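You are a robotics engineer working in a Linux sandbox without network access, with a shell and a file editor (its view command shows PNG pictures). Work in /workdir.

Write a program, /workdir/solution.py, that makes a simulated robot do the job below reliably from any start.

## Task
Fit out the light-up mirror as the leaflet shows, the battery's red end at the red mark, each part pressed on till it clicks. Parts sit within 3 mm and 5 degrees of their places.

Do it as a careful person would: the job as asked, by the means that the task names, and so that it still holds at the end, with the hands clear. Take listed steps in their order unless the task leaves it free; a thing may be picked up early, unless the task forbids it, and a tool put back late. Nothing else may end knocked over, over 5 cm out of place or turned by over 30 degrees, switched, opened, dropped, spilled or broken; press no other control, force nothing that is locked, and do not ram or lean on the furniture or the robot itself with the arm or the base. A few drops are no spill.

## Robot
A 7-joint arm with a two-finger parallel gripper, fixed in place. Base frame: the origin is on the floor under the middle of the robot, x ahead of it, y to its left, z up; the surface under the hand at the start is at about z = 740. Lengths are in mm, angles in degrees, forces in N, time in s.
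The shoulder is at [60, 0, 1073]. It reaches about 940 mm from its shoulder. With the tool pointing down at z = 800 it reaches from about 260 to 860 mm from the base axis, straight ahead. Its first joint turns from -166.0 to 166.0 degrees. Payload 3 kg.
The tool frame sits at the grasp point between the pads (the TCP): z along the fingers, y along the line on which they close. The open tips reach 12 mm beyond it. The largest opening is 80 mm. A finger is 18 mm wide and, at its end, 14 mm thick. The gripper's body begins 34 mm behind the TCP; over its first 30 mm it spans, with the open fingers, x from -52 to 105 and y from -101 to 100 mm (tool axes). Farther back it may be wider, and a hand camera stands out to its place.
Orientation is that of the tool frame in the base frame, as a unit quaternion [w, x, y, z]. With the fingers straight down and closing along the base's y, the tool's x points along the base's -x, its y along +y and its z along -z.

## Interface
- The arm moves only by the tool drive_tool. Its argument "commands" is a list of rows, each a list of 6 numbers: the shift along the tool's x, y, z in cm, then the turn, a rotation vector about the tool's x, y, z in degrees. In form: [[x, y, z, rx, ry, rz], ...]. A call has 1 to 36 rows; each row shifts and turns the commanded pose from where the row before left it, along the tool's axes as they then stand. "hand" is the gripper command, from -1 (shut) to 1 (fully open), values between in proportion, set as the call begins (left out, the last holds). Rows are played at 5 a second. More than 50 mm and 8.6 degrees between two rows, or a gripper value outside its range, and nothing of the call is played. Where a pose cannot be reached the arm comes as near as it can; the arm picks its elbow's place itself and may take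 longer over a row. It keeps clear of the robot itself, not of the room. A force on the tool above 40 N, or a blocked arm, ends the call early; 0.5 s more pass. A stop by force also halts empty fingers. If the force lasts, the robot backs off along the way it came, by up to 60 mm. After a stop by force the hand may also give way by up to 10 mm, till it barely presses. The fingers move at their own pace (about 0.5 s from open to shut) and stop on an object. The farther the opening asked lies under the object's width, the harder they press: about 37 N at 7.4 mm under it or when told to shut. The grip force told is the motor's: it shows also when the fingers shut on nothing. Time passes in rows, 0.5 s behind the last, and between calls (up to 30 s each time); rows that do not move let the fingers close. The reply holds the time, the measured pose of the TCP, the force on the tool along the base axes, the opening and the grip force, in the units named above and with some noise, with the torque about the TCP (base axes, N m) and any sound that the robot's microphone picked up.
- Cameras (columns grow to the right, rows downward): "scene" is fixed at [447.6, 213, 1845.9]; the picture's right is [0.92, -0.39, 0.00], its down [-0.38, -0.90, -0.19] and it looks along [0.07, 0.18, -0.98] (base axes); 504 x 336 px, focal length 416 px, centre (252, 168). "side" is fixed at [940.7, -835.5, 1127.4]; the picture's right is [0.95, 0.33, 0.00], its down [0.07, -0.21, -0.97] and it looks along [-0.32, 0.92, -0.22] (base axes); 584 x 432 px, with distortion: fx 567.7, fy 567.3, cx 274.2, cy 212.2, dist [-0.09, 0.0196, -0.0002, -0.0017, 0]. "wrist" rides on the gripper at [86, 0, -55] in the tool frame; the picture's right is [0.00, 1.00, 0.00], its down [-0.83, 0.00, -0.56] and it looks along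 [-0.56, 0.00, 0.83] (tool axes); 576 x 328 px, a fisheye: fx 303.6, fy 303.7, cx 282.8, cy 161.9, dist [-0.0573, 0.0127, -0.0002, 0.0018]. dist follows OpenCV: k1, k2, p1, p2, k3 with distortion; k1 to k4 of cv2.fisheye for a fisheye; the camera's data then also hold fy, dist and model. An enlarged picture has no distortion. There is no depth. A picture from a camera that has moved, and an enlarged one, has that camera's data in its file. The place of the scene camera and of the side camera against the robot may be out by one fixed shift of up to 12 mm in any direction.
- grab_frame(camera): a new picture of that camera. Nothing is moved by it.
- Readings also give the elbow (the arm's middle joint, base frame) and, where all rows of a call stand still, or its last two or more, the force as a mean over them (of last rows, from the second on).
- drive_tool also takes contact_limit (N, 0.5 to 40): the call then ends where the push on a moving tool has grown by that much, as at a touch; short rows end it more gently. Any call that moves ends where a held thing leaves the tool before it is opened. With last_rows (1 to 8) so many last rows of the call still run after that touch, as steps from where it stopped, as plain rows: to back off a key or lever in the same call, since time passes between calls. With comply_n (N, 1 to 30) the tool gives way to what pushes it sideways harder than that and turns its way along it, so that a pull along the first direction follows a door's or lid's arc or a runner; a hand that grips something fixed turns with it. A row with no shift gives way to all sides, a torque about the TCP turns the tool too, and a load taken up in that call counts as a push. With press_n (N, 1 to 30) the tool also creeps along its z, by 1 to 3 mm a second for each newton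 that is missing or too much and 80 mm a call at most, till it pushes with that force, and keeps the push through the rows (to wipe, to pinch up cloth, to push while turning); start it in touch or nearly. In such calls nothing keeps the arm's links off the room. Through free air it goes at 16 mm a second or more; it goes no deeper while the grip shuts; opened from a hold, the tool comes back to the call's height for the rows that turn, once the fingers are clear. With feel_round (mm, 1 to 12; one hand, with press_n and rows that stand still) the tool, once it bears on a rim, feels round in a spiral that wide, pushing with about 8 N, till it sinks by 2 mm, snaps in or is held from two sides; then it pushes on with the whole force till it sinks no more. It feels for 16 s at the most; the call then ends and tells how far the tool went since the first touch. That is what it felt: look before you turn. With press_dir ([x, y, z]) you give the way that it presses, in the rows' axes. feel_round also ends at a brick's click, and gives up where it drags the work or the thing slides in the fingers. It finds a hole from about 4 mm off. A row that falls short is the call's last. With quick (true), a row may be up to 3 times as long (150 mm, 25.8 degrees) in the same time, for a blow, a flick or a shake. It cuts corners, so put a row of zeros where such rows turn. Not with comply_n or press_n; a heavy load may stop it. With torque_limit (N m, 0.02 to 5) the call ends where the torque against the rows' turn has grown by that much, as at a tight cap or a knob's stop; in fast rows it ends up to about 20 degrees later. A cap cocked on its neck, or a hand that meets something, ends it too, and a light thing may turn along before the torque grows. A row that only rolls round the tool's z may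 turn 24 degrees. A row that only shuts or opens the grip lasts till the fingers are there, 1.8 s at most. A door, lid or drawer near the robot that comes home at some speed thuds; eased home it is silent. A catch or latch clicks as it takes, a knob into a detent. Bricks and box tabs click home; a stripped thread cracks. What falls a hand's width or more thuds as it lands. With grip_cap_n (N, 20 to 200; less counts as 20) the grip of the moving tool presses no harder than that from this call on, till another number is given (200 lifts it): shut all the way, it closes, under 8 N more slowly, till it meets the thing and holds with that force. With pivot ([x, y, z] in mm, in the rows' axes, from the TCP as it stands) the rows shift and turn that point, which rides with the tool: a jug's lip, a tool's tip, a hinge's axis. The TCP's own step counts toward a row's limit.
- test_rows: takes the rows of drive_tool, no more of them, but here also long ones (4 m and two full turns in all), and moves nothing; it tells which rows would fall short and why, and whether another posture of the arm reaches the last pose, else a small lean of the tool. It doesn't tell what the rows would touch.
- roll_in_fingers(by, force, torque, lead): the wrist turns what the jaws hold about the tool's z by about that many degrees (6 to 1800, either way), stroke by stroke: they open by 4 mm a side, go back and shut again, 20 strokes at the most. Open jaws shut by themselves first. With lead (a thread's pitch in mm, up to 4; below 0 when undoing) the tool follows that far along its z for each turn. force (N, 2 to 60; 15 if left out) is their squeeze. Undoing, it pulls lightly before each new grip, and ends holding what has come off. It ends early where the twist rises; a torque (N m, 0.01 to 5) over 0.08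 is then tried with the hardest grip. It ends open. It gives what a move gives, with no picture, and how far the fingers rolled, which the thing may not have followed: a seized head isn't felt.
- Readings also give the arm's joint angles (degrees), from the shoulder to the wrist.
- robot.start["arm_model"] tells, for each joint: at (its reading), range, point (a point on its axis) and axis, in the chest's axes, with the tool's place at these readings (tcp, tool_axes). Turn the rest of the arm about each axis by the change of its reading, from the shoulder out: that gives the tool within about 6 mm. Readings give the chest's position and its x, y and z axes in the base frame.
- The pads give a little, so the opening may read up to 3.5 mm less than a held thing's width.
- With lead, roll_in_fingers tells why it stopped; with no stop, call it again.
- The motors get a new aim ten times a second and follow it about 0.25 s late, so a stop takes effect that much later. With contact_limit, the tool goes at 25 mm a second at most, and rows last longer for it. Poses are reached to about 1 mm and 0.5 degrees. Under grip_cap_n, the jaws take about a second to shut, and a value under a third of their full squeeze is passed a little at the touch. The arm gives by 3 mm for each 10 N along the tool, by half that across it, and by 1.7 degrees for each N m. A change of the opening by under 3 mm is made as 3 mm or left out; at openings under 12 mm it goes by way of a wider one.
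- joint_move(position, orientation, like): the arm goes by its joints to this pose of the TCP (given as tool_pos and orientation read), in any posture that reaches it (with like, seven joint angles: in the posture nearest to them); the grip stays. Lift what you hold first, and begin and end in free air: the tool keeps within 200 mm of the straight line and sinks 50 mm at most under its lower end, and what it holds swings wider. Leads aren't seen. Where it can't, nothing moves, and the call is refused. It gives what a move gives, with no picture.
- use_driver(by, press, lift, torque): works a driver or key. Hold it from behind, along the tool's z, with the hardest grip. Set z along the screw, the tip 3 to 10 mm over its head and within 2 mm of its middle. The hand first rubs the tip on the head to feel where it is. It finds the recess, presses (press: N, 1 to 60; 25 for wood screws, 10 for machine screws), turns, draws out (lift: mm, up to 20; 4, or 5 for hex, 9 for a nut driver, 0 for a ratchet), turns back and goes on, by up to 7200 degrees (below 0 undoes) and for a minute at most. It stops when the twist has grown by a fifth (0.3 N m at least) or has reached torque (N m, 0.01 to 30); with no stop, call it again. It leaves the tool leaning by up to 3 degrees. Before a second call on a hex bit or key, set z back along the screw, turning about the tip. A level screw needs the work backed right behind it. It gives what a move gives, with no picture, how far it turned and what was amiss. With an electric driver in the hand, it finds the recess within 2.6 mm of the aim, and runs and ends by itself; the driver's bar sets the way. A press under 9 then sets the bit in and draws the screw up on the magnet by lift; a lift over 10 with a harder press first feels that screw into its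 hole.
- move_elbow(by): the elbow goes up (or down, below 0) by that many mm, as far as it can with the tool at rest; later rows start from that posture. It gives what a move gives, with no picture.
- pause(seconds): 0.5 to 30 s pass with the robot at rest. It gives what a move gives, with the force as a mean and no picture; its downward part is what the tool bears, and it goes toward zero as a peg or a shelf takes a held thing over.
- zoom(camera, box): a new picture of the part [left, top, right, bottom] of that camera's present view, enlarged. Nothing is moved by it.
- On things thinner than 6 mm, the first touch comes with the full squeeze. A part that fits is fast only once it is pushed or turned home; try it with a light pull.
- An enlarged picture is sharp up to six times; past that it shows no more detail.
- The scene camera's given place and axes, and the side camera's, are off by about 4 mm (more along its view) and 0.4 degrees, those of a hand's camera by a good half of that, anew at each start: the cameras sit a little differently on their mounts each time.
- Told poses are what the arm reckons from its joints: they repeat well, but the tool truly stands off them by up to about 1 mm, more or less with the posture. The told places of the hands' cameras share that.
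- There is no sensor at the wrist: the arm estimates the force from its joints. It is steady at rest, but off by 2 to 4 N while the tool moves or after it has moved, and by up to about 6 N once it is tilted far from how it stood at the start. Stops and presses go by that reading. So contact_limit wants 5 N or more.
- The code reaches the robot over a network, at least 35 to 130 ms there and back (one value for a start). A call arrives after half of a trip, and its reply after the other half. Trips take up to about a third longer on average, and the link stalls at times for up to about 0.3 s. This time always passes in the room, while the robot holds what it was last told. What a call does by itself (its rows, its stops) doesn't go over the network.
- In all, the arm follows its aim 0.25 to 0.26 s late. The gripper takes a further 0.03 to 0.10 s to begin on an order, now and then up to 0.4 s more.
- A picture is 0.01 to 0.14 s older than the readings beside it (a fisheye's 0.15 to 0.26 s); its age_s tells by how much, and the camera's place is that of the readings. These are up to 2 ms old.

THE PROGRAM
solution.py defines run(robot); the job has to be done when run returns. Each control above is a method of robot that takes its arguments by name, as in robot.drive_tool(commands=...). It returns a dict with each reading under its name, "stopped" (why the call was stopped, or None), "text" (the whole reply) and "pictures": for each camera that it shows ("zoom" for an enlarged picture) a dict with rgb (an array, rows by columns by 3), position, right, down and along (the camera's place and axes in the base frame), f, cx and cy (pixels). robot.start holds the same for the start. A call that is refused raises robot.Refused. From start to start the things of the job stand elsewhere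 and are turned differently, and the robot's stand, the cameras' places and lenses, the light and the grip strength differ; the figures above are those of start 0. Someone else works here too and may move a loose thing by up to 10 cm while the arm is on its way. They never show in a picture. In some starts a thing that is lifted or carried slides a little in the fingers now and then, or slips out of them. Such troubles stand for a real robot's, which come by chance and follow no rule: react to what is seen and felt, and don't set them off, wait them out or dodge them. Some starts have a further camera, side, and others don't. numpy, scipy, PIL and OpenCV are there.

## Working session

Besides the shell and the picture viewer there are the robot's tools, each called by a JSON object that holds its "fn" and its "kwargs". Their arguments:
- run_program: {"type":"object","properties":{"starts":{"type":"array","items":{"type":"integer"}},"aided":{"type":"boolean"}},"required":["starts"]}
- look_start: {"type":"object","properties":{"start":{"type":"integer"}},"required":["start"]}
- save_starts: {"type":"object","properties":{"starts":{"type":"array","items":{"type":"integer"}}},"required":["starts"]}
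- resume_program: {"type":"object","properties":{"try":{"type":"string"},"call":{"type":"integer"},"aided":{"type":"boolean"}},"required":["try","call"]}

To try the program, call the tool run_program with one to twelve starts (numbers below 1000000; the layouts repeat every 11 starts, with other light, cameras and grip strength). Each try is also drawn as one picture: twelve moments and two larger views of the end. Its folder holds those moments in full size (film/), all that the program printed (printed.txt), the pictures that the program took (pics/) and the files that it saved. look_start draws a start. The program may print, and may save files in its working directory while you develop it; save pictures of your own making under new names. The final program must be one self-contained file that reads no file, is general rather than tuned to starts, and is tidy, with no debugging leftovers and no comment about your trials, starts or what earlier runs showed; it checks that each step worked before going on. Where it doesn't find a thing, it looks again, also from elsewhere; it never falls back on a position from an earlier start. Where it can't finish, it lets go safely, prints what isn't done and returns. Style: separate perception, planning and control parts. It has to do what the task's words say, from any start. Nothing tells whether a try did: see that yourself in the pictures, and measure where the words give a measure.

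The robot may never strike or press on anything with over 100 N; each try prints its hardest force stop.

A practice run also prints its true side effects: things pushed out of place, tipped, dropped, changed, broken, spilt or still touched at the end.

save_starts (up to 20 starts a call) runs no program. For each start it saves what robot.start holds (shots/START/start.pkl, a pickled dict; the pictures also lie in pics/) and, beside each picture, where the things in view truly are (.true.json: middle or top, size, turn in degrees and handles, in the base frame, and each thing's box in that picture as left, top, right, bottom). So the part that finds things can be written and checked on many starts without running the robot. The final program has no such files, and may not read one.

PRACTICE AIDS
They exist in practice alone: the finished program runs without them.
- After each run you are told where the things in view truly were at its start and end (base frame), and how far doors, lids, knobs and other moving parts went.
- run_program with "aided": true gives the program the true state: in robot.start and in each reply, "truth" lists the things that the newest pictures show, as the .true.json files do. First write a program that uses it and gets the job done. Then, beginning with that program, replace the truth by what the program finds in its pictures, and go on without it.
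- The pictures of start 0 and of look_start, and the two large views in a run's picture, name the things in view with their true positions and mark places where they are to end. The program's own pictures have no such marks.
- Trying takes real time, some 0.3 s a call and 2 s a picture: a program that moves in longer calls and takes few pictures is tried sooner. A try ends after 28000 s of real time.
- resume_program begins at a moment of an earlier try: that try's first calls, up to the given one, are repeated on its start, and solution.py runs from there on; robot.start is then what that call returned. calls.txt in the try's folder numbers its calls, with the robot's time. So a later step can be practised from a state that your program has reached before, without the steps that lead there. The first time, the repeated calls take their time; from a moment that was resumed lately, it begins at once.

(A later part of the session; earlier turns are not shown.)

```bash
cd /workdir; cat src/33_survey.py src/34_closeups.py
```

```text
def filled(mask):
    return ndimage.binary_fill_holes(mask)


def opened(mask, size):
    return cv2.morphologyEx(mask.astype(np.uint8), cv2.MORPH_OPEN, np.ones((size, size))) > 0


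def widened(mask, size):
    return cv2.dilate(mask.astype(np.uint8), np.ones((2 * int(size) + 1,) * 2)) > 0


def find_table(camera):
    """Points all over the table, which is the hull of the large warm-coloured areas."""
    red, _, blue = np.moveaxis(np.log(camera.tone + 8), -1, 0)
    warm = cv2.threshold(np.clip((red - blue) * 250, 0, 255).astype(np.uint8), 0, 1, cv2.THRESH_OTSU)[1]
    labels, _ = ndimage.label(opened(warm, 5))
    areas = np.bincount(labels.ravel(), minlength=2)[1:]
    wood = np.isin(labels, 1 + np.flatnonzero(areas >= 0.25 * areas.max()))
    top = cv2.fillConvexPoly(np.zeros_like(warm), cv2.convexHull(cv2.findNonZero(wood.astype(np.uint8))), 1)
    return camera.hit(np.argwhere(top[::3, ::3])[:, ::-1] * 3 + 0.5, TABLE_TOP)


class View:
    """A picture of the table from above, sorted into colour classes by comparison with the wood."""

    def __init__(self, camera, table, blockers=()):
        self.camera = camera
        self.scale = camera.scale_at(camera.hit(camera.size / 2, TABLE_TOP))
        self.table = self.cover(table).astype(np.uint8)
        self.clear = self.table > 0
        for cloud in blockers:
            self.clear &= ~self.cover(cloud)
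        red, green, blue = np.moveaxis(np.log(camera.tone + 8), -1, 0)
        wood = np.abs(red - blue - np.percentile((red - blue)[self.clear], 80)) < 0.2
        u, v, light = (band - np.median(band[wood & self.clear]) for band in (red - green, green - blue, green))
        self.redness = u - 0.55 * v
        self.classes = np.select(
            [self.redness > 0.25, (v - 1.8 * u > 0.22) & (v > -0.12), u + v < -0.85, u + v > -0.29,
             (camera.tone[..., :2] > 235).all(-1), light > 0.28],
            [RED, YELLOW, BLUE, WOOD, GLARE, WHITE], DARK).astype(np.uint8)

    def cover(self, points):
        """The pixels that a convex cloud of points covers."""
        mask, points = np.zeros(self.camera.size[::-1], np.uint8), points[self.camera.depth(points) > 20]
        return (cv2.fillConvexPoly(mask, silhouette(self.camera, points), 1) if len(points) else mask) > 0

    def at(self, points, image=None):
        """The classes seen at points, or another image's values; 0 outside the picture."""
        image = self.classes if image is None else image
        pixels = np.floor(self.camera.project(points)).astype(int)
        inside = pixels.clip(0, self.camera.size - 1)
        return image[inside[..., 1], inside[..., 0]] * (inside == pixels).all(-1)

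    def learn_frame(self, frame):
        """Sets the frame's own tint apart from white, so that a globe on it stands out."""
        pale = self.cover(frame.hull) & (self.classes == WHITE)
        if pale.any():
            tint = cv2.GaussianBlur(self.redness, (0, 0), 1.5)
            self.classes[pale & (tint > np.median(tint[pale]) - 0.035)] = PINK

    def patches(self, kind, allowed):
        """Pixels at the middles of patches that have the kind's colour and breadth."""
        mask = cv2.morphologyEx((self.classes & kind.colour > 0).astype(np.uint8), cv2.MORPH_CLOSE, np.ones((3, 3)))
        mask = (filled(mask & self.table) if kind.breadth[1] > 20 else mask) & allowed
        coarse = max(1, int(kind.breadth[0] * self.scale / 5))
        radius = cv2.distanceTransform(np.pad(mask[::coarse, ::coarse], 1).astype(np.uint8), cv2.DIST_L2, 5)
        radius = radius[1:-1, 1:-1] * coarse / self.scale
        spread = kind.breadth[0] * self.scale / coarse
        smooth = cv2.GaussianBlur(radius, (0, 0), spread)
        peaks = (smooth == ndimage.maximum_filter(smooth, 2 * int(spread) + 3))
        return np.argwhere(peaks & (radius > kind.breadth[0]) & (radius < kind.breadth[1]))[:, ::-1] * coarse + 0.5

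    def likeness(self, thing, shifts):
        """How well the colours in and round the thing match it, for each of the shifts."""
        shape, camera = thing.kind.shape, self.camera
        facing = (unit(apply(inverse(thing.pose), camera.eye) - shape.points) * shape.normals).sum(1)
        area = np.cumsum(shape.areas * facing.clip(0) * (facing > 0.25) * (shape.paints != ANY))
        chosen = np.searchsorted(area, (np.arange(151) + 0.5) / 151 * area[-1])
        seen = self.at(apply(thing.pose, shape.points[chosen]) + shifts[:, None])
        inside = np.where(seen == 0, 0.7, seen & shape.paints[chosen] > 0).mean(1)
        outline = camera.project(apply(thing.pose, shape.hull[::len(shape.hull) // 150 + 1]))
        outline = outline[ConvexHull(outline).vertices]
        outline = np.vstack([outline, outline[:1]])
        length = np.r_[0, np.cumsum(np.linalg.norm(np.diff(outline, axis=0), axis=1))]
        ring = np.stack([np.interp(np.linspace(0, length[-1], 60), length, line) for line in outline.T], 1)
        ring += unit(ring - ring.mean(0)) * self.scale * (2 + 0.04 * thing.kind.size.max())
        ring = camera.hit(ring, thing.middle[2]) + shifts[:, None]
        spill = (self.at(ring) & thing.kind.colour > 0) & (self.at(ring, self.table) > 0)
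        return inside - 0.6 * spill.mean(1)

    def match(self, kind, rest, spot, yaws):
        """The best likeness of the kind lying near the spot, and the thing that gives it."""
        reach, swing = 0.35 * kind.size.max(), 180 / len(yaws)
        for _ in range(3):
            shifts = lattice(*[np.linspace(-reach, reach, 7)] * 2, [0])
            scores = np.array([self.likeness(Thing(kind, flat(*spot, yaw) @ rest), shifts) for yaw in yaws])
            row, column = np.unravel_index(scores.argmax(), scores.shape)
            spot, yaw = spot + shifts[column], yaws[row]
            yaws = yaw + swing * np.linspace(-1, 1, 5) if len(yaws) > 1 else yaws
            reach, swing = reach / 3, swing / 2
        return scores.max(), Thing(kind, flat(*spot, yaw) @ rest)

    def candidates(self, kind, allowed, surface=lambda pixel: TABLE_TOP):
        """Where the kind seems to lie, likeliest first."""
        found = []
        for pixel in self.patches(kind, allowed):
            for rest in kind.rests[:kind.usual]:
                floor = surface(pixel)
                spot = np.r_[self.camera.hit(pixel, floor + apply(rest, kind.middle)[2])[:2], floor]
                period = 180 if len(kind.spins) in (2, 4) else 360
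                yaws = [0] if Thing(kind, rest).stands_round else np.arange(0, period, period / 16)
                found.append(self.match(kind, rest, spot, yaws))
        return sorted(found, key=lambda entry: -entry[0])


def find_frame(view, fitted):
    """The frame, told from its likenesses and turned the right way by its edges; else None."""
    tried = []
    for _, rough in view.candidates(FRAME, view.clear)[:3]:
        for spin in FRAME.spins:
            tried.append(locate(view.camera, Thing(FRAME, rough.pose @ turn(Z, spin)), 24, 8, fitted=fitted, rounds=4))
    frame, quality = likeliest(tried)
    return frame if quality > 0.45 else None


def find_rack(view, allowed):
    for likeness, rough in view.candidates(RACK, allowed)[:1]:
        if likeness > 0.7:
            return locate(view.camera, rough, 8, 5)[0]
    return None


def find_leaflet(view, allowed):
    """The leaning sheet whose foot, laid along a side of the largest pale patch, covers it best."""
    labels, count = ndimage.label(opened(filled((view.classes != WOOD) & allowed), int(50 * view.scale)))
    if not count:
        return None
    patch = labels == 1 + np.argmax(ndimage.sum(view.classes == WHITE, labels, range(1, count + 1)))
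    outline = cv2.convexHull(cv2.findNonZero(patch.astype(np.uint8)))
    corners = view.camera.hit(cv2.approxPolyDP(outline, 8 * view.scale, True)[:, 0], TABLE_TOP)
    tried = []
    for a, b in zip(corners, np.roll(corners, 1, axis=0)):
        yaw = bearing(b - a) + 180 * (np.cross(b - a, corners.mean(0) - a)[2] < 0)
        for along in np.linspace(-0.5, 0.5, 5) * (LEAFLET.size[0] - np.linalg.norm(b - a)):
            sheet = Thing(LEAFLET, flat(*(a + b) / 2, yaw) @ shift(along, 0, 0) @ LEAFLET.rests[0])
            sheet.pose = shift(*sheet.middle - apply(sheet.pose, [0, -LEAFLET.size[1] / 2, 0])) @ sheet.pose
            sheet.pose[2, 3] = TABLE_TOP + LEAFLET.rests[0][2, 3]
            covered = view.cover(sheet.hull) & allowed
            tried.append((sheet, (covered & patch).sum() / (covered | patch).sum()))
    sheet, share = likeliest(tried)
    return locate(view.camera, sheet, 30, 6, rounds=4)[0] if share > 0.55 else None


def floor_under(point, platforms):
    """The height of the frame or the rack if the point is over one of them, else the table's."""
    for thing in platforms:
        if (np.abs(apply(inverse(thing.pose), point)[:2]) < thing.kind.size[:2] / 2).all():
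            return thing.pose[2, 3] + thing.kind.size[2]
    return TABLE_TOP


def reversed_part(part):
    """The part turned end for end about its widest place."""
    centre = shift(*apply(part.pose, Z * part.kind.waist))
    return Thing(part.kind, centre @ turn(Z, 180) @ inverse(centre) @ part.pose)


def either_way(camera, part, reach, swing, blockers=(), rounds=3):
    """Like locate, but a round part that lies on its side may also point the other way."""
    tried = [locate(camera, part, reach, swing, blockers, rounds=rounds)]
    if part.kind.round and not part.stands_round:
        other, quality = locate(camera, reversed_part(tried[0][0]), 3, 15, blockers, rounds=rounds)
        tried.append((other, quality - 0.04))
    return likeliest(tried)


def find_parts(view, wanted, allowed, platforms, refuted=()):
    """The loose parts in view, at most as many of each kind as are wanted.

    Refuted parts are earlier sightings that a closer look did not bear out.
    """
    def surface(pixel):
        return floor_under(view.camera.hit(pixel, TABLE_TOP + DECK + 10), platforms)

    tried = []
    for kind in PARTS:
        for likeness, rough in view.candidates(kind, allowed, surface) if wanted[kind] else ():
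            if likeness > 0.55 and np.linalg.norm(rough.middle[:2]) < REACH:
                part, quality = either_way(view.camera, rough, 3, 12, rounds=2)
                doubt = sum(other.kind is kind and overlap(part, other) for other in refuted)
                tried.append((likeness + 0.7 * quality + 0.2 * (part.rest == 0) - 0.25 * min(doubt, 2), part))
    parts = []
    for score, part in sorted(tried, key=lambda entry: -entry[0]):
        more = sum(other.kind is part.kind for other in parts) < wanted[part.kind]
        if score > 1.05 and more and not any(overlap(part, other) for other in parts):
            parts.append(part)
    return parts


def overlap(part, other):
    return np.linalg.norm(part.middle - other.middle) < 0.42 * (part.kind.size.min() + other.kind.size.min())


def find_clutter(view, allowed):
    """Points over whatever else stands on the table; what is broad or runs off it counts as tall."""
    labels, _ = ndimage.label(opened((view.classes != WOOD) & allowed, int(9 * view.scale) + 1))
    at_the_edge = widened(view.table == 0, 20 * view.scale) & opened(labels > 0, int(22 * view.scale))
    broad = np.isin(labels, labels[at_the_edge | opened(labels > 0, int(45 * view.scale))])
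    pixels = np.argwhere(labels[::2, ::2]) * 2
    points = view.camera.hit(pixels[:, ::-1], TABLE_TOP)
    return points + np.where(broad[tuple(pixels.T)], 330, 45)[:, None] * Z


def sight_parts(view, layout, refuted):
    """The loose parts that a view shows; the frame and the rack are searched for those still missing."""
    platforms = [thing for thing in (layout.frame, layout.rack) if thing]
    view.learn_frame(layout.frame)
    allowed = view.clear & ~view.cover(layout.leaflet.hull) if layout.leaflet else view.clear
    raised_area = np.any([view.cover(thing.hull) for thing in platforms], 0)
    wanted = {kind: len(layout.empty_seats(kind)) for kind in PARTS}
    for shape, T in FITTINGS + layout.on_frame():
        allowed = allowed & ~view.cover(apply(layout.frame.pose @ T, shape.hull))
    parts = find_parts(view, wanted, allowed & ~raised_area, platforms, refuted)
    for part in parts:
        wanted[part.kind] -= 1
    more = find_parts(view, wanted, allowed & raised_area, platforms, refuted)
    return parts + [part for part in more if not any(overlap(part, other) for other in parts)]


def read_layout(view, layout, refuted):
    """Brings the layout up to date with a view of the whole table; False if it shows no frame."""
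    frame = find_frame(view, layout.on_frame())
    if frame is None:
        return False
    if layout.frame is None or np.abs(frame.hull - layout.frame.hull).max() > 3:
        layout.frame = frame
    allowed = view.clear & ~view.cover(frame.hull)
    layout.leaflet = find_leaflet(view, allowed) or layout.leaflet
    layout.rack = find_rack(view, allowed) or layout.rack
    layout.loose = sight_parts(view, layout, refuted)
    for thing in (layout.leaflet, layout.rack, *layout.loose, *(layout.seated(*entry) for entry in layout.fitted)):
        allowed = allowed & ~view.cover(thing.hull) if thing else allowed
    layout.clutter = find_clutter(view, ~widened(~allowed, 3 * view.scale))
    return True
MARKED = 0.035   # the least marking of a face that has a label or a hollow


def about(point, motion):
    """The motion, with its turns taken about the point."""
    return lambda x: shift(*point) @ motion(x) @ shift(*-point)


def red_end_ahead(camera, battery):
    """Whether the battery's red end is where its pose has it."""
    ends = battery.middle + np.outer([22, -22], battery.pose[:3, 0]) + 10 * Z
    red, _, blue = sample(camera.tone, camera.project(ends[:, None] + lattice(*[[-2, 0, 2]] * 2, [0]))).mean(1).T
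    return red[0] / (blue[0] + 8) > red[1] / (blue[1] + 8)


def facing(camera, part):
    """How squarely the part's top (above zero) or its underside (below) faces the camera."""
    return unit(camera.eye - part.middle) @ part.pose[:3, 2]


def marking(camera, part):
    """How strongly the top or the underside, whichever faces the camera, is marked."""
    xs, ys = (spaced(-far, far, 0.5) for far in part.kind.telltale[1:])
    face = lattice(xs, ys, [np.sign(facing(camera, part)) * part.kind.size[2] / 2]) + part.kind.middle
    tone = sample(camera.tone, camera.project(apply(part.pose, face))).mean(1).reshape(len(xs), -1)
    return np.percentile(ndimage.gaussian_gradient_magnitude(np.log(tone + 12), 1.5), 95)


def right_way_up(camera, part):
    """The part, turned over if the marks on the face that the camera sees say so."""
    side = facing(camera, part)
    if abs(side) < 0.35 or (marking(camera, part) > MARKED) == (side * part.kind.telltale[0] > 0):
        return part
    centre = shift(*part.kind.middle)
    return Thing(part.kind, part.pose @ centre @ turn(Y if part.kind.round else X, 180) @ inverse(centre))


def locate_rolled(camera, globe, blockers):
    """Like locate for a globe whose dome is where it seems to be, but which has rolled its mouth upward."""
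    def fit(start):
        def motion(x):
            return shift(*x[:2], 0) @ start @ screw([0, 0, 0, *x[2:], 0]) @ inverse(start)

        x, quality = fit_edges(camera, [(GLOBE.shape, start)], motion, [3, 3, 25, 20], blockers, rounds=4)
        axis, centre = (motion(x) @ start)[:3, 2:].T
        return Thing(GLOBE, flat(*centre, bearing(axis)) @ turn(Y, np.degrees(np.arccos(axis[2])))), quality

    spot = *camera.hit(camera.project(globe.pose[:3, 3]), globe.floor + GLOBE.rests[0][2, 3])[:2], globe.floor
    tried = [fit(flat(*spot, yaw) @ pose(rest[:3, :3], rest[2, 3] * Z))
             for rest in GLOBE.rests[2:] for yaw in range(0, 360, 45)]
    return likeliest(tried)


def examine(camera, part, blockers):
    """The part as a close picture shows it, however it lies, and how well the picture bears that out."""
    kind, tried = part.kind, [either_way(camera, part, 9, 25, blockers)]
    if tried[0][1] < (0.85 if kind is GLOBE else 0.7):
        for rest in kind.rests[:2]:
            for yaw in [0] if Thing(kind, rest).stands_round else range(0, 360 if kind.round else 180, 45):
                other = Thing(kind, flat(*part.middle[:2], part.floor, yaw) @ rest)
                other, quality = locate(camera, other, 12, 25, blockers)
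                tried.append((other, quality - 0.03 - 0.04 * (other.rest == 1)))
    found, quality = likeliest(tried)
    if kind is GLOBE and quality < 0.9:
        rolled = locate_rolled(camera, found, blockers)
        found, quality = likeliest([(found, quality), rolled]) if rolled[0].rest > 1 else (found, quality)
    if kind is BATTERY and not red_end_ahead(camera, found):
        found = reversed_part(found)
    return right_way_up(camera, found) if kind.telltale else found, quality


def track_frame(camera, layout, near, blockers):
    """The frame's pose as seen from close by, most exact near a point, and the fit's quality."""
    motion = about(near, lambda x: flat(*x))
    solids, starts = solids_of(layout.frame, layout.on_frame()), lattice([-4, 0, 4], [-4, 0, 4], [0], [-1.2, 0, 1.2])
    x, quality = track(camera, solids, motion, [0.8, 0.8, 0.35, 0.2], starts, blockers)
    return motion(x) @ layout.frame.pose, quality


def track_held(camera, part, tool, gap):
    """Where a part sits between the pads, along which it can slide and turn, and the fit's quality."""
    centre, blockers = tool @ shift(0, 0, PAD_CENTRE), [apply(tool, finger) for finger in fingers(gap)]
    offset = apply(inverse(centre), part.middle)

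    def motion(x):
        return centre @ shift(*offset) @ screw([*x[:3], 0, x[3], 0]) @ shift(*-offset) @ inverse(centre)

    slides = lattice(spaced(-7, 7, 3.6), [0], spaced(-7, 7, 3.6), spaced(-27, 27, 9))
    turns = [[*apply(turn(Y, angle), offset) - offset, angle] for angle in spaced(-99, 99, 9)]
    x, quality = track(camera, [part.solid], motion, [0.6, 0.4, 0.6, 1.5], [*slides, *turns], blockers)
    return motion(x) @ part.pose, quality


def seat_offset(camera, part, blockers):
    """How a part stands off its seat, into which it may be only partly sunk, and the fit's quality."""
    play = part.kind.entry / 2
    x, quality = track(camera, [(part.kind.head, part.pose)], lambda x: shift(*x + play * Z), [0.6, 0.6, 1.5],
                       lattice([0], [0], spaced(-play, play, 9)), blockers)
    return x + play * Z, quality


def frame_marks(camera, frame, blockers):
    """Points of the frame, in its own axes, and the pixels at which a picture shows them; else None."""
    rough, _ = locate(camera, frame, 25, 4, blockers, rounds=4)
    motion = about(rough.middle, screw)
    x, quality = fit_edges(camera, solids_of(rough), motion, [2, 2, 4, 0.7, 0.7, 0.5], blockers, rounds=2)
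    seen = Thing(FRAME, motion(x) @ rough.pose)
    points = visible_edges(camera, solids_of(seen), blockers)[0][::12]
    return (apply(inverse(seen.pose), points), camera.project(points)) if quality > 0.45 else None


def solve_mounting(sightings, frame, mount):
    """The error in the hand camera's told place, the frame, and the worst picture's misfit in pixels.

    Each sighting holds the tool's pose, the camera, and the frame's marks with their pixels.
    """
    def unpack(x):
        return mount @ screw(x[:6]) @ inverse(mount), sliding(frame)(x[6:]) @ frame.pose

    def misses(x):
        error, T = unpack(x)
        return [camera.project(apply(tool @ inverse(error) @ inverse(tool) @ T, points)) - pixels
                for tool, camera, points, pixels in sightings]

    def residuals(x):
        return np.r_[np.concatenate([miss.ravel() / len(miss) ** 0.5 for miss in misses(x)]), x[:3] / 6, x[3:6]]

    x = optimize.least_squares(residuals, np.zeros(9)).x
    error, T = unpack(x)
    return error, Thing(FRAME, T), max(np.sqrt((miss ** 2).mean()) for miss in misses(x))


def solve_scene(camera, frame, rough):
    """The change of the scene camera's pose that makes it see the frame where that truly is."""
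    motion = about(rough.middle, lambda x: flat(*x))
    x, _ = fit_edges(camera, solids_of(rough), motion, [6, 6, 18, 1], rounds=4)
    return frame.pose @ inverse(motion(x) @ rough.pose)
```

```bash
cd /workdir; cat src/42_planner.py src/51_arm.py
```

```text
RELEASE = 7         # how much wider than a part the fingers open to let it go
EASY_RADIUS = 520   # how far from the shoulder the hand turns most freely


class Terrain:
    """The height of whatever stands on the table, on a grid."""

    CELL = 2.0

    def __init__(self, layout, without=None):
        things = [layout.rack, layout.leaflet, *layout.loose, *(layout.seated(*entry) for entry in layout.fitted)]
        if layout.leaflet:
            ridge = shift(*apply(layout.leaflet.pose, Y * LEAFLET.size[1] / 2))
            things.append(Thing(LEAFLET, ridge @ turn(Z, 180) @ inverse(ridge) @ layout.leaflet.pose))
        frame = solids_of(layout.frame) if layout.frame else []
        points = np.vstack([layout.table[:1], layout.clutter, *(apply(T, shape.points) for shape, T in frame), *(
            apply(thing.pose, thing.kind.shape.points) + 2 * Z for thing in things if thing and thing is not without)])
        self.corner = points[:, :2].min(0) - 80
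        self.count = ((np.ptp(points[:, :2], axis=0) + 160) / self.CELL).astype(int)
        heights = np.full(self.count, TABLE_TOP, np.float32)
        np.maximum.at(heights, self.cells(points), points[:, 2].astype(np.float32))
        self.maps = {0: heights}

    def cells(self, points):
        cells = ((points[..., :2] - self.corner) / self.CELL).astype(int).clip(0, self.count - 1)
        return cells[..., 0], cells[..., 1]

    def under(self, points, margin):
        """The greatest height within the margin of each point."""
        if margin not in self.maps:
            reach = int(margin / self.CELL)
            form = cv2.MORPH_ELLIPSE if 1 < reach < 10 else cv2.MORPH_RECT
            self.maps[margin] = cv2.dilate(self.maps[0], cv2.getStructuringElement(form, (2 * reach + 1,) * 2))
        return self.maps[margin][self.cells(points)]

    def clearance(self, poses, cloud, margin, floor=TABLE_TOP):
        """How far the cloud could sink at each pose before it touches anything."""
        gaps = []
        for batch in np.array_split(poses, len(poses) // 100 + 1):
            points = cloud @ batch[:, :3, :3].transpose(0, 2, 1) + batch[:, None, :3, 3]
            gaps.append((points[..., 2] - np.maximum(self.under(points, margin), floor)).min(1))
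        return np.concatenate(gaps)


@dataclass(eq=False)
class Grasp:
    hold: np.ndarray   # the tool's pose in the part's axes
    width: float       # the part's width once it sits squarely between the pads
    span: float        # its extent between the fingers as they come down
    cost: float


@dataclass(eq=False)
class Move:
    """Taking a part and either fitting it or, with no seat, laying it down for a better grasp."""
    cost: float
    part: Thing
    grasp: Grasp
    gap: float
    pick: np.ndarray
    put: np.ndarray = None
    seat: tuple = None


def off_the_floor(tool, gap):
    """The pose, raised just enough for the hand to clear z = 0."""
    return raised(tool, max(0.0, 1.2 - apply(tool, hand(gap))[:, 2].min()))


def squared(hold, planned):
    """A hold once the pads have centred the part and turned it flat against themselves."""
    offset = inverse(planned) @ hold
    return planned @ screw([offset[0, 3], 0, offset[2, 3], 0, np.degrees(np.arcsin(offset[0, 2])), 0])


def grasps(kind, rest, height, yaw_step=90, rolls=(0,), offsets=(0,)):
    """Grasps at a height on the part's z, or end to end at its middle, for one way of lying."""
    lying, found = kind.rests[rest], []
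    yaws = range(0, 360, 180 if Thing(kind, lying).stands_round else yaw_step)
    pitches = 0, -15, 15, -30, 30, -42, -50 if kind is LAMP else -54
    for yaw, pitch, roll, offset in lattice(yaws, pitches, rolls, offsets):
        closing = np.abs(heading(yaw + 90) @ lying[:3, :3])
        endwise = closing[2] > 0.7
        tool = tool_pose(apply(lying, kind.middle if endwise else Z * height), yaw, pitch, roll)
        tool = tool @ shift(offset, 0, -PAD_CENTRE)
        width, points = kind.size[closing > 0.4].min(), apply(inverse(tool) @ lying, kind.shape.points[::3])
        span = max(width, 2 * np.abs(points[np.abs(points[:, 0]) < 11, 1]).max())
        cost = abs(pitch) / (5 if kind in (BUTTON, KNOB) else 40) + abs(roll) / 4 + abs(offset) / 3 + 12 * (1 - closing.max())
        cost += 2 * endwise + 0.6 * (closing[0] > 0.7)
        if span < 72:
            found.append(Grasp(inverse(lying) @ off_the_floor(tool, span + 7), width, round(span), cost))
    return found


@cache
def fitting_grasps(kind, rest):
    """The grasps that leave the hand upright enough to press the part on."""
    return [grasp for grasp in grasps(kind, rest, kind.grip)
            if abs(grasp.hold[2, 1]) < 0.05 and -31 < pitch_of(grasp.hold) < 41]


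@cache
def carrying_grasps(kind, rest, tier):
    """Grasps for moving a part elsewhere: square ones, skewed ones, or also rolled and off-centre."""
    return grasps(kind, rest, kind.waist, *[(), (15,), (15, (0, -12, 12), (0, -4, 4))][tier])


def layings(kind, grasp):
    """The ways of lying in which a part so held can be put down, each with the tool's pose for it."""
    tools = [(rest, lying @ turn(Z, spin) @ grasp.hold)
             for rest, lying in enumerate(kind.rests) for spin in ((0, 180) if kind.round else (0,))]
    return [(rest, tool) for rest, tool in tools if abs(tool[2, 1]) < 0.3 and -56 < pitch_of(tool) < 41]


@cache
def righting_grasps(kind, rest):
    """The grasps with which a part can be put down nearer to upright than it lay."""
    return [grasp for grasp in carrying_grasps(kind, rest, 0)
            if any(kind.rests[other][2, 2] > kind.rests[rest][2, 2] + 0.5 for other, _ in layings(kind, grasp))]


def by_way_of(middle, ends, share):
    """A value that goes from one end to the other, and keeps to the middle one for half of the way."""
    return np.interp(share, [0, 0.25, 0.75, 1], [ends[0], middle, middle, ends[1]])


class Planner:
    """Chooses grasps, seats and routes that keep the hand clear and the arm at ease."""

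    def __init__(self, kinematics, layout):
        self.kinematics, self.layout = kinematics, layout
        self.failed = []   # tool poses that the arm failed to get to

    def rate(self, poses, gap, terrain):
        """The cost of having the tool at each pose; infinite where it can't be."""
        poses = np.asarray(poses)
        cost = np.full(len(poses), np.inf)
        free = terrain.clearance(poses, hand(gap), 2) > 0.3
        if not free.any():
            return cost
        poses, tips = poses[free], np.vstack(fingers(gap))
        q, strain = self.kinematics.solve(poses)
        cost[free] = strain + self.arm_risk(q, terrain)
        for tool in self.failed:
            cost[free] += 4 * (np.linalg.norm(poses[:, :2, 3] - tool[:2, 3], axis=1) < 50) * (
                np.linalg.norm(poses[:, :3, :3] - tool[:3, :3], axis=(1, 2)) < 0.3)
        for margin, weight in ((4, 1.5), (8, 0.7), (16, 0.3)):
            cost[free] += weight * (terrain.clearance(poses, tips, margin) < 0.3)
            cost[free] += 2 * weight * (1 - terrain.clearance(poses, GRIPPER_BODY, margin) / 5).clip(0, 1)
        return cost

    def arm_risk(self, q, terrain):
        """Infinite where the arm would come down on something, or the wrist on the robot's stand."""
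        centres, radii = self.kinematics.spheres(q)
        low = (centres[..., 2] - radii < terrain.under(centres, 60))[:, 1:].any(1)
        near = (self.kinematics.radius(centres) - radii)[:, 4:].min(1)
        return np.where(low | (near < 140), np.inf, 3 * (1 - (near - 140) / 60).clip(0, 1))

    def picks(self, part, choices, terrain):
        """The moves that take the part where it lies by one of the grasps, the best first."""
        spins, moves = part.kind.spins if part.stands_round else [0], []
        for span in {grasp.span for grasp in choices}:
            group = [grasp for grasp in choices if grasp.span == span]
            poses = np.array([[part.pose @ turn(Z, spin) @ grasp.hold for spin in spins] for grasp in group])
            for spare, penalty in ((13, 0), (6, 0.8)):
                costs = self.rate(poses.reshape(-1, 4, 4), span + spare, terrain).reshape(len(group), -1) + penalty
                moves += [Move(grasp.cost + row.min(), part, grasp, span + spare, tools[row.argmin()])
                          for grasp, row, tools in zip(group, costs, poses) if row.min() < np.inf]
        return sorted(moves, key=lambda move: move.cost)

    def seating(self, kind, seat, grasp, terrain):
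        """The cost and the tool's pose of the best way to fit a part held by this grasp."""
        poses = [self.layout.seated(kind, seat).pose @ turn(Z, spin) @ grasp.hold for spin in kind.spins]
        costs = self.rate(poses, grasp.width + RELEASE, terrain)
        return costs.min(), poses[costs.argmin()]

    def next_seat(self, kind):
        """The empty seat that is the hardest to get at, so that other parts don't block it."""
        terrain = Terrain(self.layout)
        costs = {seat: min(self.seating(kind, seat, grasp, terrain)[0] for grasp in fitting_grasps(kind, 0))
                 for seat in self.layout.empty_seats(kind)}
        return max(costs, key=lambda seat: costs[seat] if costs[seat] < np.inf else -1)

    def next_move(self, parts, seat):
        """A move towards filling the seat, with the part nearest to the frame that is easy to take."""
        kind, terrain, moves = parts[0].kind, Terrain(self.layout), []
        seatings = [{grasp: self.seating(kind, seat, grasp, terrain) for grasp in fitting_grasps(kind, rest)}
                    for rest in range(len(kind.rests))]
        ease = min(cost for options in seatings for cost, _ in options.values())
        for part in sorted(parts, key=lambda part: np.linalg.norm(part.middle - self.layout.frame.middle)):
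            terrain, options = Terrain(self.layout, part), seatings[part.rest]
            for move in self.picks(part, options, terrain):
                cost, put = options[move.grasp]
                moves.append(replace(move, cost=move.cost + cost, put=put, seat=seat))
            for tier, bearable in enumerate((4, 5, 8)):
                if all(move.cost > ease + bearable for move in moves):
                    picks = self.picks(part, carrying_grasps(kind, part.rest, tier), terrain)[:8]
                    picks += self.picks(part, righting_grasps(kind, part.rest), terrain)[:4 * (tier == 1)]
                    moves += self.relayings(picks, seatings, terrain)
            if any(move.cost < ease + 6 for move in moves):
                break
        return min((move for move in moves if move.cost < np.inf), key=lambda move: move.cost, default=None)

    def free_spots(self, terrain):
        """Bare places well inside the table and within easy reach, each turned in every way."""
        spots = lattice(*[np.arange(-900, 901, 50)] * 2, [TABLE_TOP])
        radius, inset = self.kinematics.radius(spots), self.layout.inset(spots)
        spots = spots[(radius > 330) & (radius < 720) & (inset > 90) & (terrain.under(spots, 44) == TABLE_TOP)]
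        spots = spots[np.argsort(np.linalg.norm(spots - self.layout.frame.middle, axis=1))[:40]]
        return np.array([flat(*spot, yaw) for spot in spots for yaw in range(0, 360, 30)]).reshape(-1, 4, 4)

    def onward(self, kind, rest, options, spots, terrain):
        """The cost of going on with a part laid at each spot: of fitting it, or else of righting it further."""
        plans = [(cost + grasp.cost, grasp) for grasp, (cost, _) in options.items() if cost < np.inf]
        plans = plans or [(30 - 30 * kind.rests[rest][2, 2] + grasp.cost / 10, grasp) for grasp in righting_grasps(kind, rest)]
        return np.min([np.full(len(spots), np.inf), *(
            cost + self.rate(spots @ kind.rests[rest] @ grasp.hold, grasp.span + 13, terrain)
            for cost, grasp in sorted(plans, key=lambda plan: plan[0])[:2])], 0)

    def relayings(self, picks, seatings, terrain):
        """Moves that lay a part down where, and in such a way that, it can be taken for fitting."""
        spots, onward, moves = self.free_spots(terrain), {}, []
        for move in picks if len(spots) else ():
            kind = move.part.kind
            for rest, tool in layings(kind, move.grasp):
                if rest not in onward:
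                    onward[rest] = self.onward(kind, rest, seatings[rest], spots, terrain)
                best = np.argsort(onward[rest])[:40]
                poses = spots[best] @ raised(off_the_floor(tool, move.gap), 0.3)
                costs = onward[rest][best] + self.rate(poses, move.gap, terrain) + 1 + (rest != move.part.rest)
                costs += np.linalg.norm(spots[best, :3, 3] - move.part.middle, axis=1) / 600
                moves.append(replace(move, cost=move.cost + costs.min(), put=poses[costs.argmin()]))
        return moves

    def travel_height(self, poses, cloud, terrain):
        """The least height of the tool at which the cloud passes safely over everything."""
        floor = max([TABLE_TOP + GLOBE.size[1], *(self.layout.seated(*entry).hull[:, 2].max()
                                                   for entry in self.layout.fitted)])
        return poses[:, 2, 3] + 12 - terrain.clearance(poses, cloud, 24, floor)

    def aloft(self, tool, cloud):
        """The pose, raised if need be to a safe height."""
        return raised(tool, max(0, self.travel_height(tool[None], cloud, Terrain(self.layout))[0] - tool[2, 3]))

    def paths(self, start, goal):
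        """Ways between two poses: straight or round the robot, turning either way and sooner or later."""
        f, ends = np.linspace(0, 1, 25), np.array([start, goal])
        places, yaws, pitches, rolls = ends[:, :3, 3], yaw_of(ends), pitch_of(ends), roll_of(ends)
        azimuths, radii = self.kinematics.azimuth(places), self.kinematics.radius(places)
        swings = [swing for swing in wrap(yaws[1] - yaws[0]) + np.array([0, -360, 360]) if abs(swing) < 420]
        early, late, paths = (2 * f).clip(0, 1), (2 * f - 1).clip(0, 1), []
        for moved, turned in ((f, f), (early, late), (late, early)):
            straight = places[0] + np.outer(moved, places[1] - places[0])
            outward = heading(np.interp(moved, [0, 1], azimuths))
            curves = [np.c_[(self.kinematics.shoulder + radius[:, None] * outward)[:, :2], straight[:, 2]]
                      for radius in (np.interp(moved, [0, 1], radii), by_way_of(EASY_RADIUS, radii, f))]
            tilts = np.interp(turned, [0, 1], pitches), by_way_of(0, pitches, turned)
            paths += [tool_pose(line, yaws[0] + turned * swing, tilt, np.interp(turned, [0, 1], rolls))
                      for line in (straight, *curves) for swing in swings for tilt in tilts]
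        return np.array(paths)

    def route(self, start, posture, goal, cloud, laden):
        """The poses of the best way across, at a safe height; None if the arm can follow none."""
        paths, terrain = self.paths(start, goal), Terrain(self.layout)
        for path in paths:
            path[:, 2, 3] = np.maximum(path[:, 2, 3], self.travel_height(path, cloud[::2], terrain).max())
        q, worst = np.tile(posture, (len(paths), 1)), np.zeros(len(paths))
        for step in range(paths.shape[1]):
            q, reached = self.kinematics.refine(paths[:, step], q, 8 if 0 < step < 20 else 16)
            strain = np.where(reached, self.kinematics.strain(q), np.inf)
            worst = np.maximum(worst, strain + (self.arm_risk(q, terrain) if step else 0))
        length = np.linalg.norm(np.diff(paths[..., :3, :] * [300, 300, 300, 1], axis=1), axis=(2, 3)).sum(1)
        costs = 0.5 * worst + strain + length / 1000 + paths[:, :, 2, 3].max(1) / 200
        costs += laden * (1 - self.layout.inset(paths[:, :, :3, 3]).min(1) / 40).clip(0, 3)
        return paths[costs.argmin()] if costs.min() < np.inf else None

    def vantage(self, target, distance, mount, pitch, yaws, now):
        """The easiest pose, of those with these yaws, from which the hand's camera faces the target."""
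        poses = []
        for yaw in yaws:
            tool = tool_pose(target, yaw, pitch)
            camera = tool @ mount
            poses.append(shift(*target - distance * camera[:3, 2] - camera[:3, 3]) @ tool)
        terrain, poses = Terrain(self.layout), np.array(poses)
        lifts = (self.travel_height(poses, hand(80), terrain) - poses[:, 2, 3]).clip(0)
        poses[:, 2, 3] += lifts
        costs = self.rate(poses, 80, terrain) + lifts / 30 + np.abs(wrap(yaws - yaw_of(now))) / 400
        return poses[costs.argmin()] if costs.min() < np.inf else None

    def looking(self, pick):
        """A pose short of a grasp from which the hand's camera sees the part, as far back as is easy."""
        poses = [raised(pick @ shift(0, 0, -back), 15 + (45 - back) / 2) for back in (45, 22, 0)]
        return poses[np.argmin(self.kinematics.solve(poses)[1] + [0, 1.5, 3])]

    def poking(self, part):
        """The easiest pose that has the shut fingertips on top of the part."""
        top = np.r_[part.middle[:2], part.hull[:, 2].max() + FINGER[:, 2].max()]
        poses = [tool_pose(top, yaw) for yaw in range(0, 360, 15)]
        return poses[self.rate(poses, 0, Terrain(self.layout)).argmin()]

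    def lookouts(self):
        """Places spread over the part of the table that the arm can reach, from side to side."""
        spots = lattice(*[np.arange(-880, 881, 220)] * 2, [TABLE_TOP])
        radius = self.kinematics.radius(spots)
        spots = spots[(radius > 250) & (radius < 860) & (self.layout.inset(spots) > -40)]
        return spots[np.argsort(self.kinematics.azimuth(spots))]

    def parking(self, eye, tool, avoid=None):
        """A pose beside the table at which the arm hides little of it, if need be away from another."""
        kinematics, table = self.kinematics, self.layout.table[::12]
        table = table[kinematics.radius(table) < 900]
        azimuths, now = np.arange(-100.0, 101, 10), kinematics.azimuth(tool[:3, 3])
        poses = np.array([tool_pose([*(kinematics.shoulder + 400 * heading(a))[:2], 1020], a + 135) for a in azimuths])
        centres, radii = kinematics.spheres(kinematics.solve(poses)[0])
        centres, radii = np.hstack([centres, poses[:, None, :3, 3] + 60 * Z]), np.r_[radii, 115]
        off_ray = np.linalg.norm(np.cross((centres - eye)[:, :, None], unit(table - eye)), axis=-1)
        costs = (off_ray < radii[:, None] + 20).any(1).mean(1) + 2e-4 * np.abs(azimuths - now)
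        if avoid is not None:
            costs += np.abs(azimuths - kinematics.azimuth(avoid[:3, 3])) < 70
        return poses[costs.argmin()]
# ======================================================================================
# Control
# ======================================================================================


class Setback(Exception):
    """A step did not work; the job takes stock and tries again."""


class DeadEnd(Exception):
    """The job can't be finished."""


SETBACKS = (Setback, ValueError, QhullError, cv2.error)   # the others come of pictures that make no sense
STILL = [0.0] * 6


def rows_along(poses, pace):
    """Even rows for drive_tool through the poses, each at most pace mm long."""
    poses = np.asarray(poses)
    rotations, places = Rotation.from_matrix(poses[:, :3, :3]), poses[:, :3, 3]
    turns = np.degrees((rotations[:-1].inv() * rotations[1:]).magnitude())
    effort = np.r_[0, np.cumsum(np.maximum(np.linalg.norm(np.diff(places, axis=0), axis=1) / pace, turns / 8) + 1e-6)]
    at = spaced(0, effort[-1], 1)
    rotations, places = Slerp(effort, rotations)(at), np.stack([np.interp(at, effort, line) for line in places.T], 1)
    back = rotations[:-1].inv()
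    return np.c_[back.apply(np.diff(places, axis=0)) / 10, (back * rotations[1:]).as_rotvec(degrees=True)].tolist()


class Arm:
    """Moves the tool and the fingers, always from where they were last measured."""

    def __init__(self, robot):
        self.robot, self.state = robot, robot.start
        self.clicks = 0

    @property
    def tool(self):
        w, x, y, z = self.state["orientation"]
        return pose(Rotation.from_quat([x, y, z, w]).as_matrix(), self.state["tool_pos"])

    @property
    def posture(self):
        return np.radians(self.state["joint angles"])

    @property
    def gap(self):
        return self.state["finger_gap"]

    @property
    def load(self):
        """How hard the tool presses down."""
        return self.state["wrist_force"][2]

    def command(self, control, **arguments):
        """Calls one of the robot's controls; False if it was cut short."""
        try:
            self.state = control(**arguments)
        except self.robot.Refused as refusal:
            raise Setback(f"a move was refused: {refusal}") from None
        self.clicks += "snap" in str(self.state.get("heard"))
        return not self.state["stopped"]

    def drive(self, rows, **options):
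        return all(self.command(self.robot.drive_tool, commands=rows[first:first + 36], **options)
                   for first in range(0, len(rows), 36))

    def raise_elbow(self, height):
        with suppress(Setback):
            self.command(self.robot.move_elbow, by=float(height))

    def travel(self, *legs, pace):
        """Along each leg's poses, with a halt between legs so that no corner is cut."""
        legs = [rows_along(leg, pace) for leg in legs]
        rows = [row for leg in legs if np.abs(leg).sum() > 0.02 for row in leg + [STILL]]
        if not self.drive(rows + [STILL] * 2):
            raise Setback(f"a move ended early: {self.state['stopped']}")

    def settle(self, goal):
        """A short straight move, repeated until the tool stands at the goal."""
        for _ in range(3):
            if np.linalg.norm(self.tool[:3, 3] - goal[:3, 3]) > 0.4 or angle_between(self.tool, goal) > 0.4:
                self.travel([self.tool, goal], pace=15)

    def rise(self, height):
        return self.drive(rows_along([self.tool, raised(self.tool, height)], 15))

    def lower(self, goal, limit, pace):
        """Towards the goal until the push has grown by the limit; returns the height left."""
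        self.drive(rows_along([self.tool, goal], pace), contact_limit=limit)
        return self.tool[2, 3] - goal[2, 3]

    def push(self, limit, pace):
        """Straight down until the push reaches the limit, far enough for the arm's give to build it up."""
        self.lower(raised(self.tool, -7 - 0.35 * limit), max(7.0, limit - max(0.0, self.load - 3)), pace)

    def rub(self, limit):
        """Down in small circles, so that a part caught on the rim of its seat slips in."""
        f = np.linspace(0, 1, 33)[:, None]
        steps = 1.5 * np.minimum(1, 8 * np.minimum(f, 1 - f)) * heading(810 * f[:, 0]) - (4 * f ** 0.5 + f) * Z
        self.drive(rows_along([shift(*step) @ self.tool for step in steps], 1), contact_limit=limit)

    def set_gap(self, gap):
        self.drive([STILL] * 3, hand=float(np.clip(gap / 40 - 1, -1, 1)))

    def holds(self, grasp):
        return grasp.width - 4 < self.gap < grasp.span + 1.5


class Eyes:
    """Takes pictures and puts right the errors in the cameras' told places."""

    def __init__(self, robot, arm):
        self.robot, self.arm = robot, arm
        self.scene, self.lens = (Camera(robot.start["pictures"][name]) for name in ("scene", "wrist"))
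        self.mount = inverse(arm.tool) @ self.lens.pose
        self.scene_error = self.wrist_error = np.eye(4)

    def zoom(self, name, corner, size):
        box = [float(edge) for edge in (*corner, *(corner + size))]
        return Camera(self.robot.zoom(camera=name, box=box)["pictures"]["zoom"])

    def overview(self):
        """The scene camera's whole view, and the same three times as large."""
        whole = Camera(self.robot.grab_frame(camera="scene")["pictures"]["scene"])
        size = np.floor(whole.size / 2.9)
        tiles = [self.zoom("scene", step * (whole.size - size), size) for step in lattice(*[[0, 0.5, 1]] * 2)]
        large = stitch(whole, tiles, 3)
        whole.pose = large.pose = self.scene_error @ whole.pose
        return whole, large

    def close_up(self, target, field):
        """A picture by the hand's camera that spans about so many mm at the target."""
        tool, lens = self.arm.tool, self.lens
        lens.pose = tool @ self.mount
        side = int(min(field * lens.focal[0] / np.linalg.norm(target - lens.eye), lens.size.min()))
        camera = self.zoom("wrist", np.clip(lens.project(target) - side / 2, 0, lens.size - side), side)
        camera.pose = tool @ self.wrist_error @ inverse(tool) @ camera.pose
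        return camera

    def finger_blockers(self):
        return [apply(self.arm.tool, finger) for finger in fingers(self.arm.gap)]
```

```bash
cd /workdir/dev; cat hooks.py | cut -c1-220; grep -n -A40 'frame is not where' ../runs/030_start302/printed.txt | tail -60 | cut -c1-220
```

```text
# ---- development hooks ----
import pickle, time, traceback
_LOG, _J = [], {}
def _t(): return _J['job'].arm.state.get('time_s')
def _r(v, n=1): return np.round(np.asarray(v, float), n).tolist()
def _keep(tag, camera, **kw):
    job = _J['job']
    _LOG.append(dict(tag=tag, t=_t(), jpg=cv2.imencode('.jpg', camera.rgb[..., ::-1], [cv2.IMWRITE_JPEG_QUALITY, 96])[1], pose=camera.pose.copy(), focal=camera.focal, centre=camera.centre,
                     tool=job.arm.tool, q_arm=job.arm.posture, gap=job.arm.gap, frame=None if job.layout.frame is None else job.layout.frame.pose.copy(), fitted=[(k.name, s) for k, s in job.layout.fitted], **kw))
    return len(_LOG) - 1
def _wrap(name, after):
    f = globals()[name]
    def g(*a, **k):
        r = f(*a, **k); after(r, *a, **k); return r
    globals()[name] = g
def _delta(A, B, axes, at):
    D = A @ inverse(B)
    return _r((apply(D, at) - at) @ axes), _r(Rotation.from_matrix(D[:3, :3]).as_rotvec(degrees=True) @ axes)
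_wrap('examine', lambda r, c, p, b, *a: print('  #%d examine' % _keep('examine', c, kind=p.kind.name, prior=p.pose, found=r[0].pose, q=r[1]), p.kind.name, r[0].rest, _r(r[0].middle[:2]), 'moved', _r(r[0].middle - p.middl
def _lvl(): return flat(0, 0, 0, yaw_of(_J['job'].arm.tool))[:3, :3]
_wrap('track_frame', lambda r, c, l, n, b, *a: print('  #%d frame' % _keep('frame', c, near=n, blockers=b, found=r[0], q=r[1]), *_delta(r[0], l.frame.pose, _lvl(), n), 'q%.2f' % r[1]))
_wrap('track_held', lambda r, c, p, tool, gap, *a: print('  #%d held' % _keep('held', c, kind=p.kind.name, prior=p.pose, found=r[0], q=r[1]), *_delta(r[0], p.pose, _lvl(), p.middle), 'q%.2f' % r[1]))
_wrap('seat_offset', lambda r, c, p, b: print('  #%d sits' % _keep('sits', c, kind=p.kind.name, prior=p.pose, found=shift(*r[0]) @ p.pose, q=r[1]), _r(r[0] @ _lvl()), 'q%.2f' % r[1]))
_wrap('frame_marks', lambda r, c, f, b: print('  #%d marks' % _keep('marks', c, blockers=b), r is not None))
_wrap('solve_mounting', lambda r, *a: print('  mount', _r(r[0][:3, 3], 2), _r(Rotation.from_matrix(r[0][:3, :3]).as_rotvec(degrees=True), 2), 'frame', _r(r[1].middle), round(yaw_of(r[1].pose), 2), 'misfit %.2f' % r[2]))
_wrap('solve_scene', lambda r, c, f, g: print('  scene', *_delta(r, np.eye(4), np.eye(3), f.middle)))
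_wrap('read_layout', lambda r, v, l, *a: print('  #%d survey' % _keep('survey', v.camera, table=l.table, things=[(t.kind.name, t.pose) for t in (l.frame, l.leaflet, l.rack, *l.loose) if t]), r, [sum(p.kind is k for p in 
def _method(cls, name, before=None, after=None):
    f = getattr(cls, name)
    def g(self, *a, **k):
        if before: before(self, *a, **k)
        r = f(self, *a, **k)
        if after: after(self, r, *a, **k)
        return r
    setattr(cls, name, g)
def _drove(self, r, rows, **o):
    s = self.state; goal = _J.get('goal')
    if s['stopped'] or s.get('heard') or 'feel_round' in o or (goal is not None and 'contact_limit' in o):
        where = _r((self.tool[:3, 3] - goal[:3, 3]) @ _lvl()) if goal is not None else s['tool_pos']
        stop = s['stopped'] or ''
        print('    ', {k: round(v, 1) for k, v in o.items()}, where, 'F', s['wrist_force'], 'gap', s['finger_gap'], s.get('heard') or '', 'stop' if 'contact_limit' in o and 'force' in stop and 'passed its limit' not in s
_method(Arm, 'drive', after=_drove)
_method(Job, '__init__', before=lambda self, robot: _J.update(job=self))
_method(Job, 'pick', before=lambda self, m: (_J.update(goal=None), print('t%.0f pick' % _t(), m.part.kind.name, _r(m.part.middle[:2], 0), 'pitch %.0f gap %.0f cost %.1f ->' % (pitch_of(m.pick), m.gap, m.cost), m.seat or 
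_method(Job, 'line_up', before=lambda self, m: _J.update(goal=None), after=lambda self, r, m: _J.update(goal=r))
_method(Job, 'let_go', before=lambda self: _J.update(goal=None))
_method(Job, 'fit', after=lambda self, r, m: _J.update(goal=None))
_method(Job, 'poke', before=lambda self, *a: print('  POKE'))
def _routed(self, r, *a):
    if r is None:
        print('  NOROUTE', len(_LOG), _r(np.degrees(a[1]), 0), _r(a[0][:3, 3], 0), _r(a[2][:3, 3], 0))
        L = self.layout
        _LOG.append(dict(tag='noroute', args=a, table=L.table, frame=L.frame.pose, clutter=L.clutter, tool=a[0], fitted=[(k.name, s) for k, s in L.fitted], things=[(t.kind.name, t.pose) for t in (L.frame, L.leaflet, L.ra
_method(Planner, 'route', after=_routed)
_run = run
def run(robot):
    t0 = time.time(); c0 = time.process_time()
    try:
        _run(robot)
    except Exception:
        traceback.print_exc(); print(traceback.format_exc())
    finally:
        pickle.dump(_LOG, open('log.pkl', 'wb'))
        print(' ' * 2500 + '\nEND fitted', len(_J['job'].layout.fitted), 'sim %.0f real %.0f cpu %.0f' % (_t(), time.time() - t0, time.process_time() - c0))
_method(Arm, 'raise_elbow', before=lambda self, h: _J.update(e0=(self.state['elbow'][2], self.tool, self.state['joint angles'])), after=lambda self, r, h: print('  ELBOW', round(h), 'rose', round(self.state['elbow'][2] -
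_method(Arm, 'rub', before=lambda self, *a: print('  RUB'))
_wrap('marking', lambda r, c, p: print('     marking %.3f facing %.2f' % (r, facing(c, p))) if p.rest or (r > MARKED) != (p.kind is BATTERY) else None)
42-     {'contact_limit': 31.0} [0.6, 0.1, -0.2] F [0.7, -0.4, 1.9] gap 14.6 snap stop
43-  #20 examine lamp 0 [397.3, 121.2] moved [-0.6, 0.3, 0.0] 7 q0.93
44-t287 pick lamp [397.0, 121.0] pitch -30 gap 29 cost 3.9 -> [599.0, 101.0]
45-lamp: the fingers did not close on the part
46-  #21 survey True [6, 8, 1, 1, 1, 1] odd [] [460.6, 398.3, 753.0]
47-  #22 examine lamp 0 [368.9, 207.3] moved [-0.2, 0.0, 0.0] 7 q0.94
48-t328 pick lamp [369.0, 207.0] pitch 15 gap 29 cost 3.9 -> [599.0, 102.0]
49-   gap 14.6 38.9
50-  ELBOW 68 rose 63 tool [0.4, 0.2, 0.0] [85.0, 49.0, -58.0, 130.0, -22.0, 27.0, -63.0] [49.0, 30.0, -23.0, 126.0, -62.0, 45.0, -38.0] 
51-  #23 examine lamp 0 [599.5, 97.7] moved [-0.7, -0.8, 0.0] 0 q0.95
52-t360 pick lamp [600.0, 98.0] pitch -50 gap 29 cost 1.7 -> (-116, 100, 38.0)
53-   gap 14.4 38.9
54-  #24 frame [-0.1, 0.1, 0.0] [0.0, 0.0, 0.0] q0.91
55-  #25 held [-0.0, -0.2, 0.2] [-0.0, -0.2, -0.0] q0.99
56-     {'contact_limit': 8} [-0.7, -0.4, 13.5] F [0.5, -0.6, 1.5] gap 14.4  
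57-     {'contact_limit': 7} [0.0, 0.5, 1.0] F [0.3, -0.5, 4.0] gap 14.4  
58-     {'contact_limit': 30.0} [0.2, 0.1, -0.2] F [-1.5, -1.9, 3.5] gap 14.4 snap stop
59-  #26 examine lamp 0 [478.6, 17.2] moved [-0.8, -0.0, 0.0] 6 q0.88
60-t404 pick lamp [479.0, 17.0] pitch -15 gap 29 cost 3.5 -> [599.0, 102.0]
61-   gap 14.8 38.9
62-  #27 examine lamp 0 [597.9, 98.5] moved [-2.0, -2.0, 0.0] 0 q0.97
63-t434 pick lamp [598.0, 98.0] pitch -50 gap 29 cost 1.7 -> (-116, -46, 38.0)
64-   gap 14.6 38.8
65-  #28 frame [0.4, 0.2, 0.1] [0.0, 0.0, -0.0] q0.88
66-  #29 held [-0.1, -0.2, -0.5] [-0.0, -0.0, -0.0] q0.96
67-     {'contact_limit': 8} [-0.1, -0.2, 14.2] F [0.9, 0.0, 1.5] gap 14.6  
--
193:globe: the frame is not where it was
194-  #71 survey True [0, 7, 1, 1, 1, 1] odd [] [460.4, 399.6, 753.0]
195-  ELBOW 91 rose 83 tool [-0.1, 0.1, 0.0] [128.0, -45.0, -98.0, 141.0, -62.0, 52.0, -124.0] [146.0, -14.0, -115.0, 145.0, -25.0, 31.0, -149.0] 
196-  #72 frame [0.1, 0.2, -0.0] [0.0, 0.0, 0.1] q0.96
197-  #73 sits [-3.3, 3.6, 9.8] q0.10
198-  NOROUTE 74 [145.0, -14.0, -115.0, 145.0, -25.0, 31.0, -148.0] [438.0, 252.0, 874.0] [207.0, 493.0, 837.0]
199-globe: the arm did not get there
200-  #75 survey False [0, 7, 1, 1, 1, 1] odd [] [460.4, 399.6, 753.0]
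201-  NOROUTE 76 [85.0, 36.0, -127.0, 148.0, 33.0, 60.0, 19.0] [366.0, -257.0, 1020.0] [-9.0, 394.0, 1020.0]
202-globe: the arm did not get there
203-  #77 survey False [0, 7, 1, 1, 1, 1] odd [] [460.4, 399.6, 753.0]
204-  NOROUTE 78 [85.0, 36.0, -127.0, 148.0, 33.0, 60.0, 19.0] [367.0, -257.0, 1020.0] [-9.0, 394.0, 1020.0]
205-globe: the arm did not get there
206-  #79 survey False [0, 7, 1, 1, 1, 1] odd [] [460.4, 399.6, 753.0]
207-  NOROUTE 80 [85.0, 36.0, -127.0, 148.0, 33.0, 60.0, 19.0] [366.0, -258.0, 1020.0] [-9.0, 394.0, 1020.0]
208-globe: the arm did not get there
209-  #81 survey False [0, 7, 1, 1, 1, 1] odd [] [460.4, 399.6, 753.0]
210-  NOROUTE 82 [85.0, 36.0, -127.0, 148.0, 33.0, 60.0, 19.0] [367.0, -257.0, 1020.0] [-9.0, 394.0, 1020.0]
211-globe: the arm did not get there
212-  #83 survey False [0, 7, 1, 1, 1, 1] odd [] [460.4, 399.6, 753.0]
213-  NOROUTE 84 [85.0, 36.0, -127.0, 148.0, 33.0, 60.0, 19.0] [366.0, -258.0, 1020.0] [-9.0, 394.0, 1020.0]
214-globe: the arm did not get there
215-  #85 survey False [0, 7, 1, 1, 1, 1] odd [] [460.4, 399.6, 753.0]
216-  NOROUTE 86 [85.0, 36.0, -127.0, 148.0, 33.0, 61.0, 20.0] [366.0, -257.0, 1020.0] [-9.0, 394.0, 1020.0]
217-globe: the arm did not get there
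218-Stopped: no globe would go on.
219-Not done: 7 x globe.
220-Not done: 1 x battery.
221-Not done: 1 x cover.
222-Not done: 1 x button.
223-Not done: 1 x knob.
224-                                                                                                                                                                                                                        
225-END fitted 9 sim 1268 real 1086 cpu 161
```

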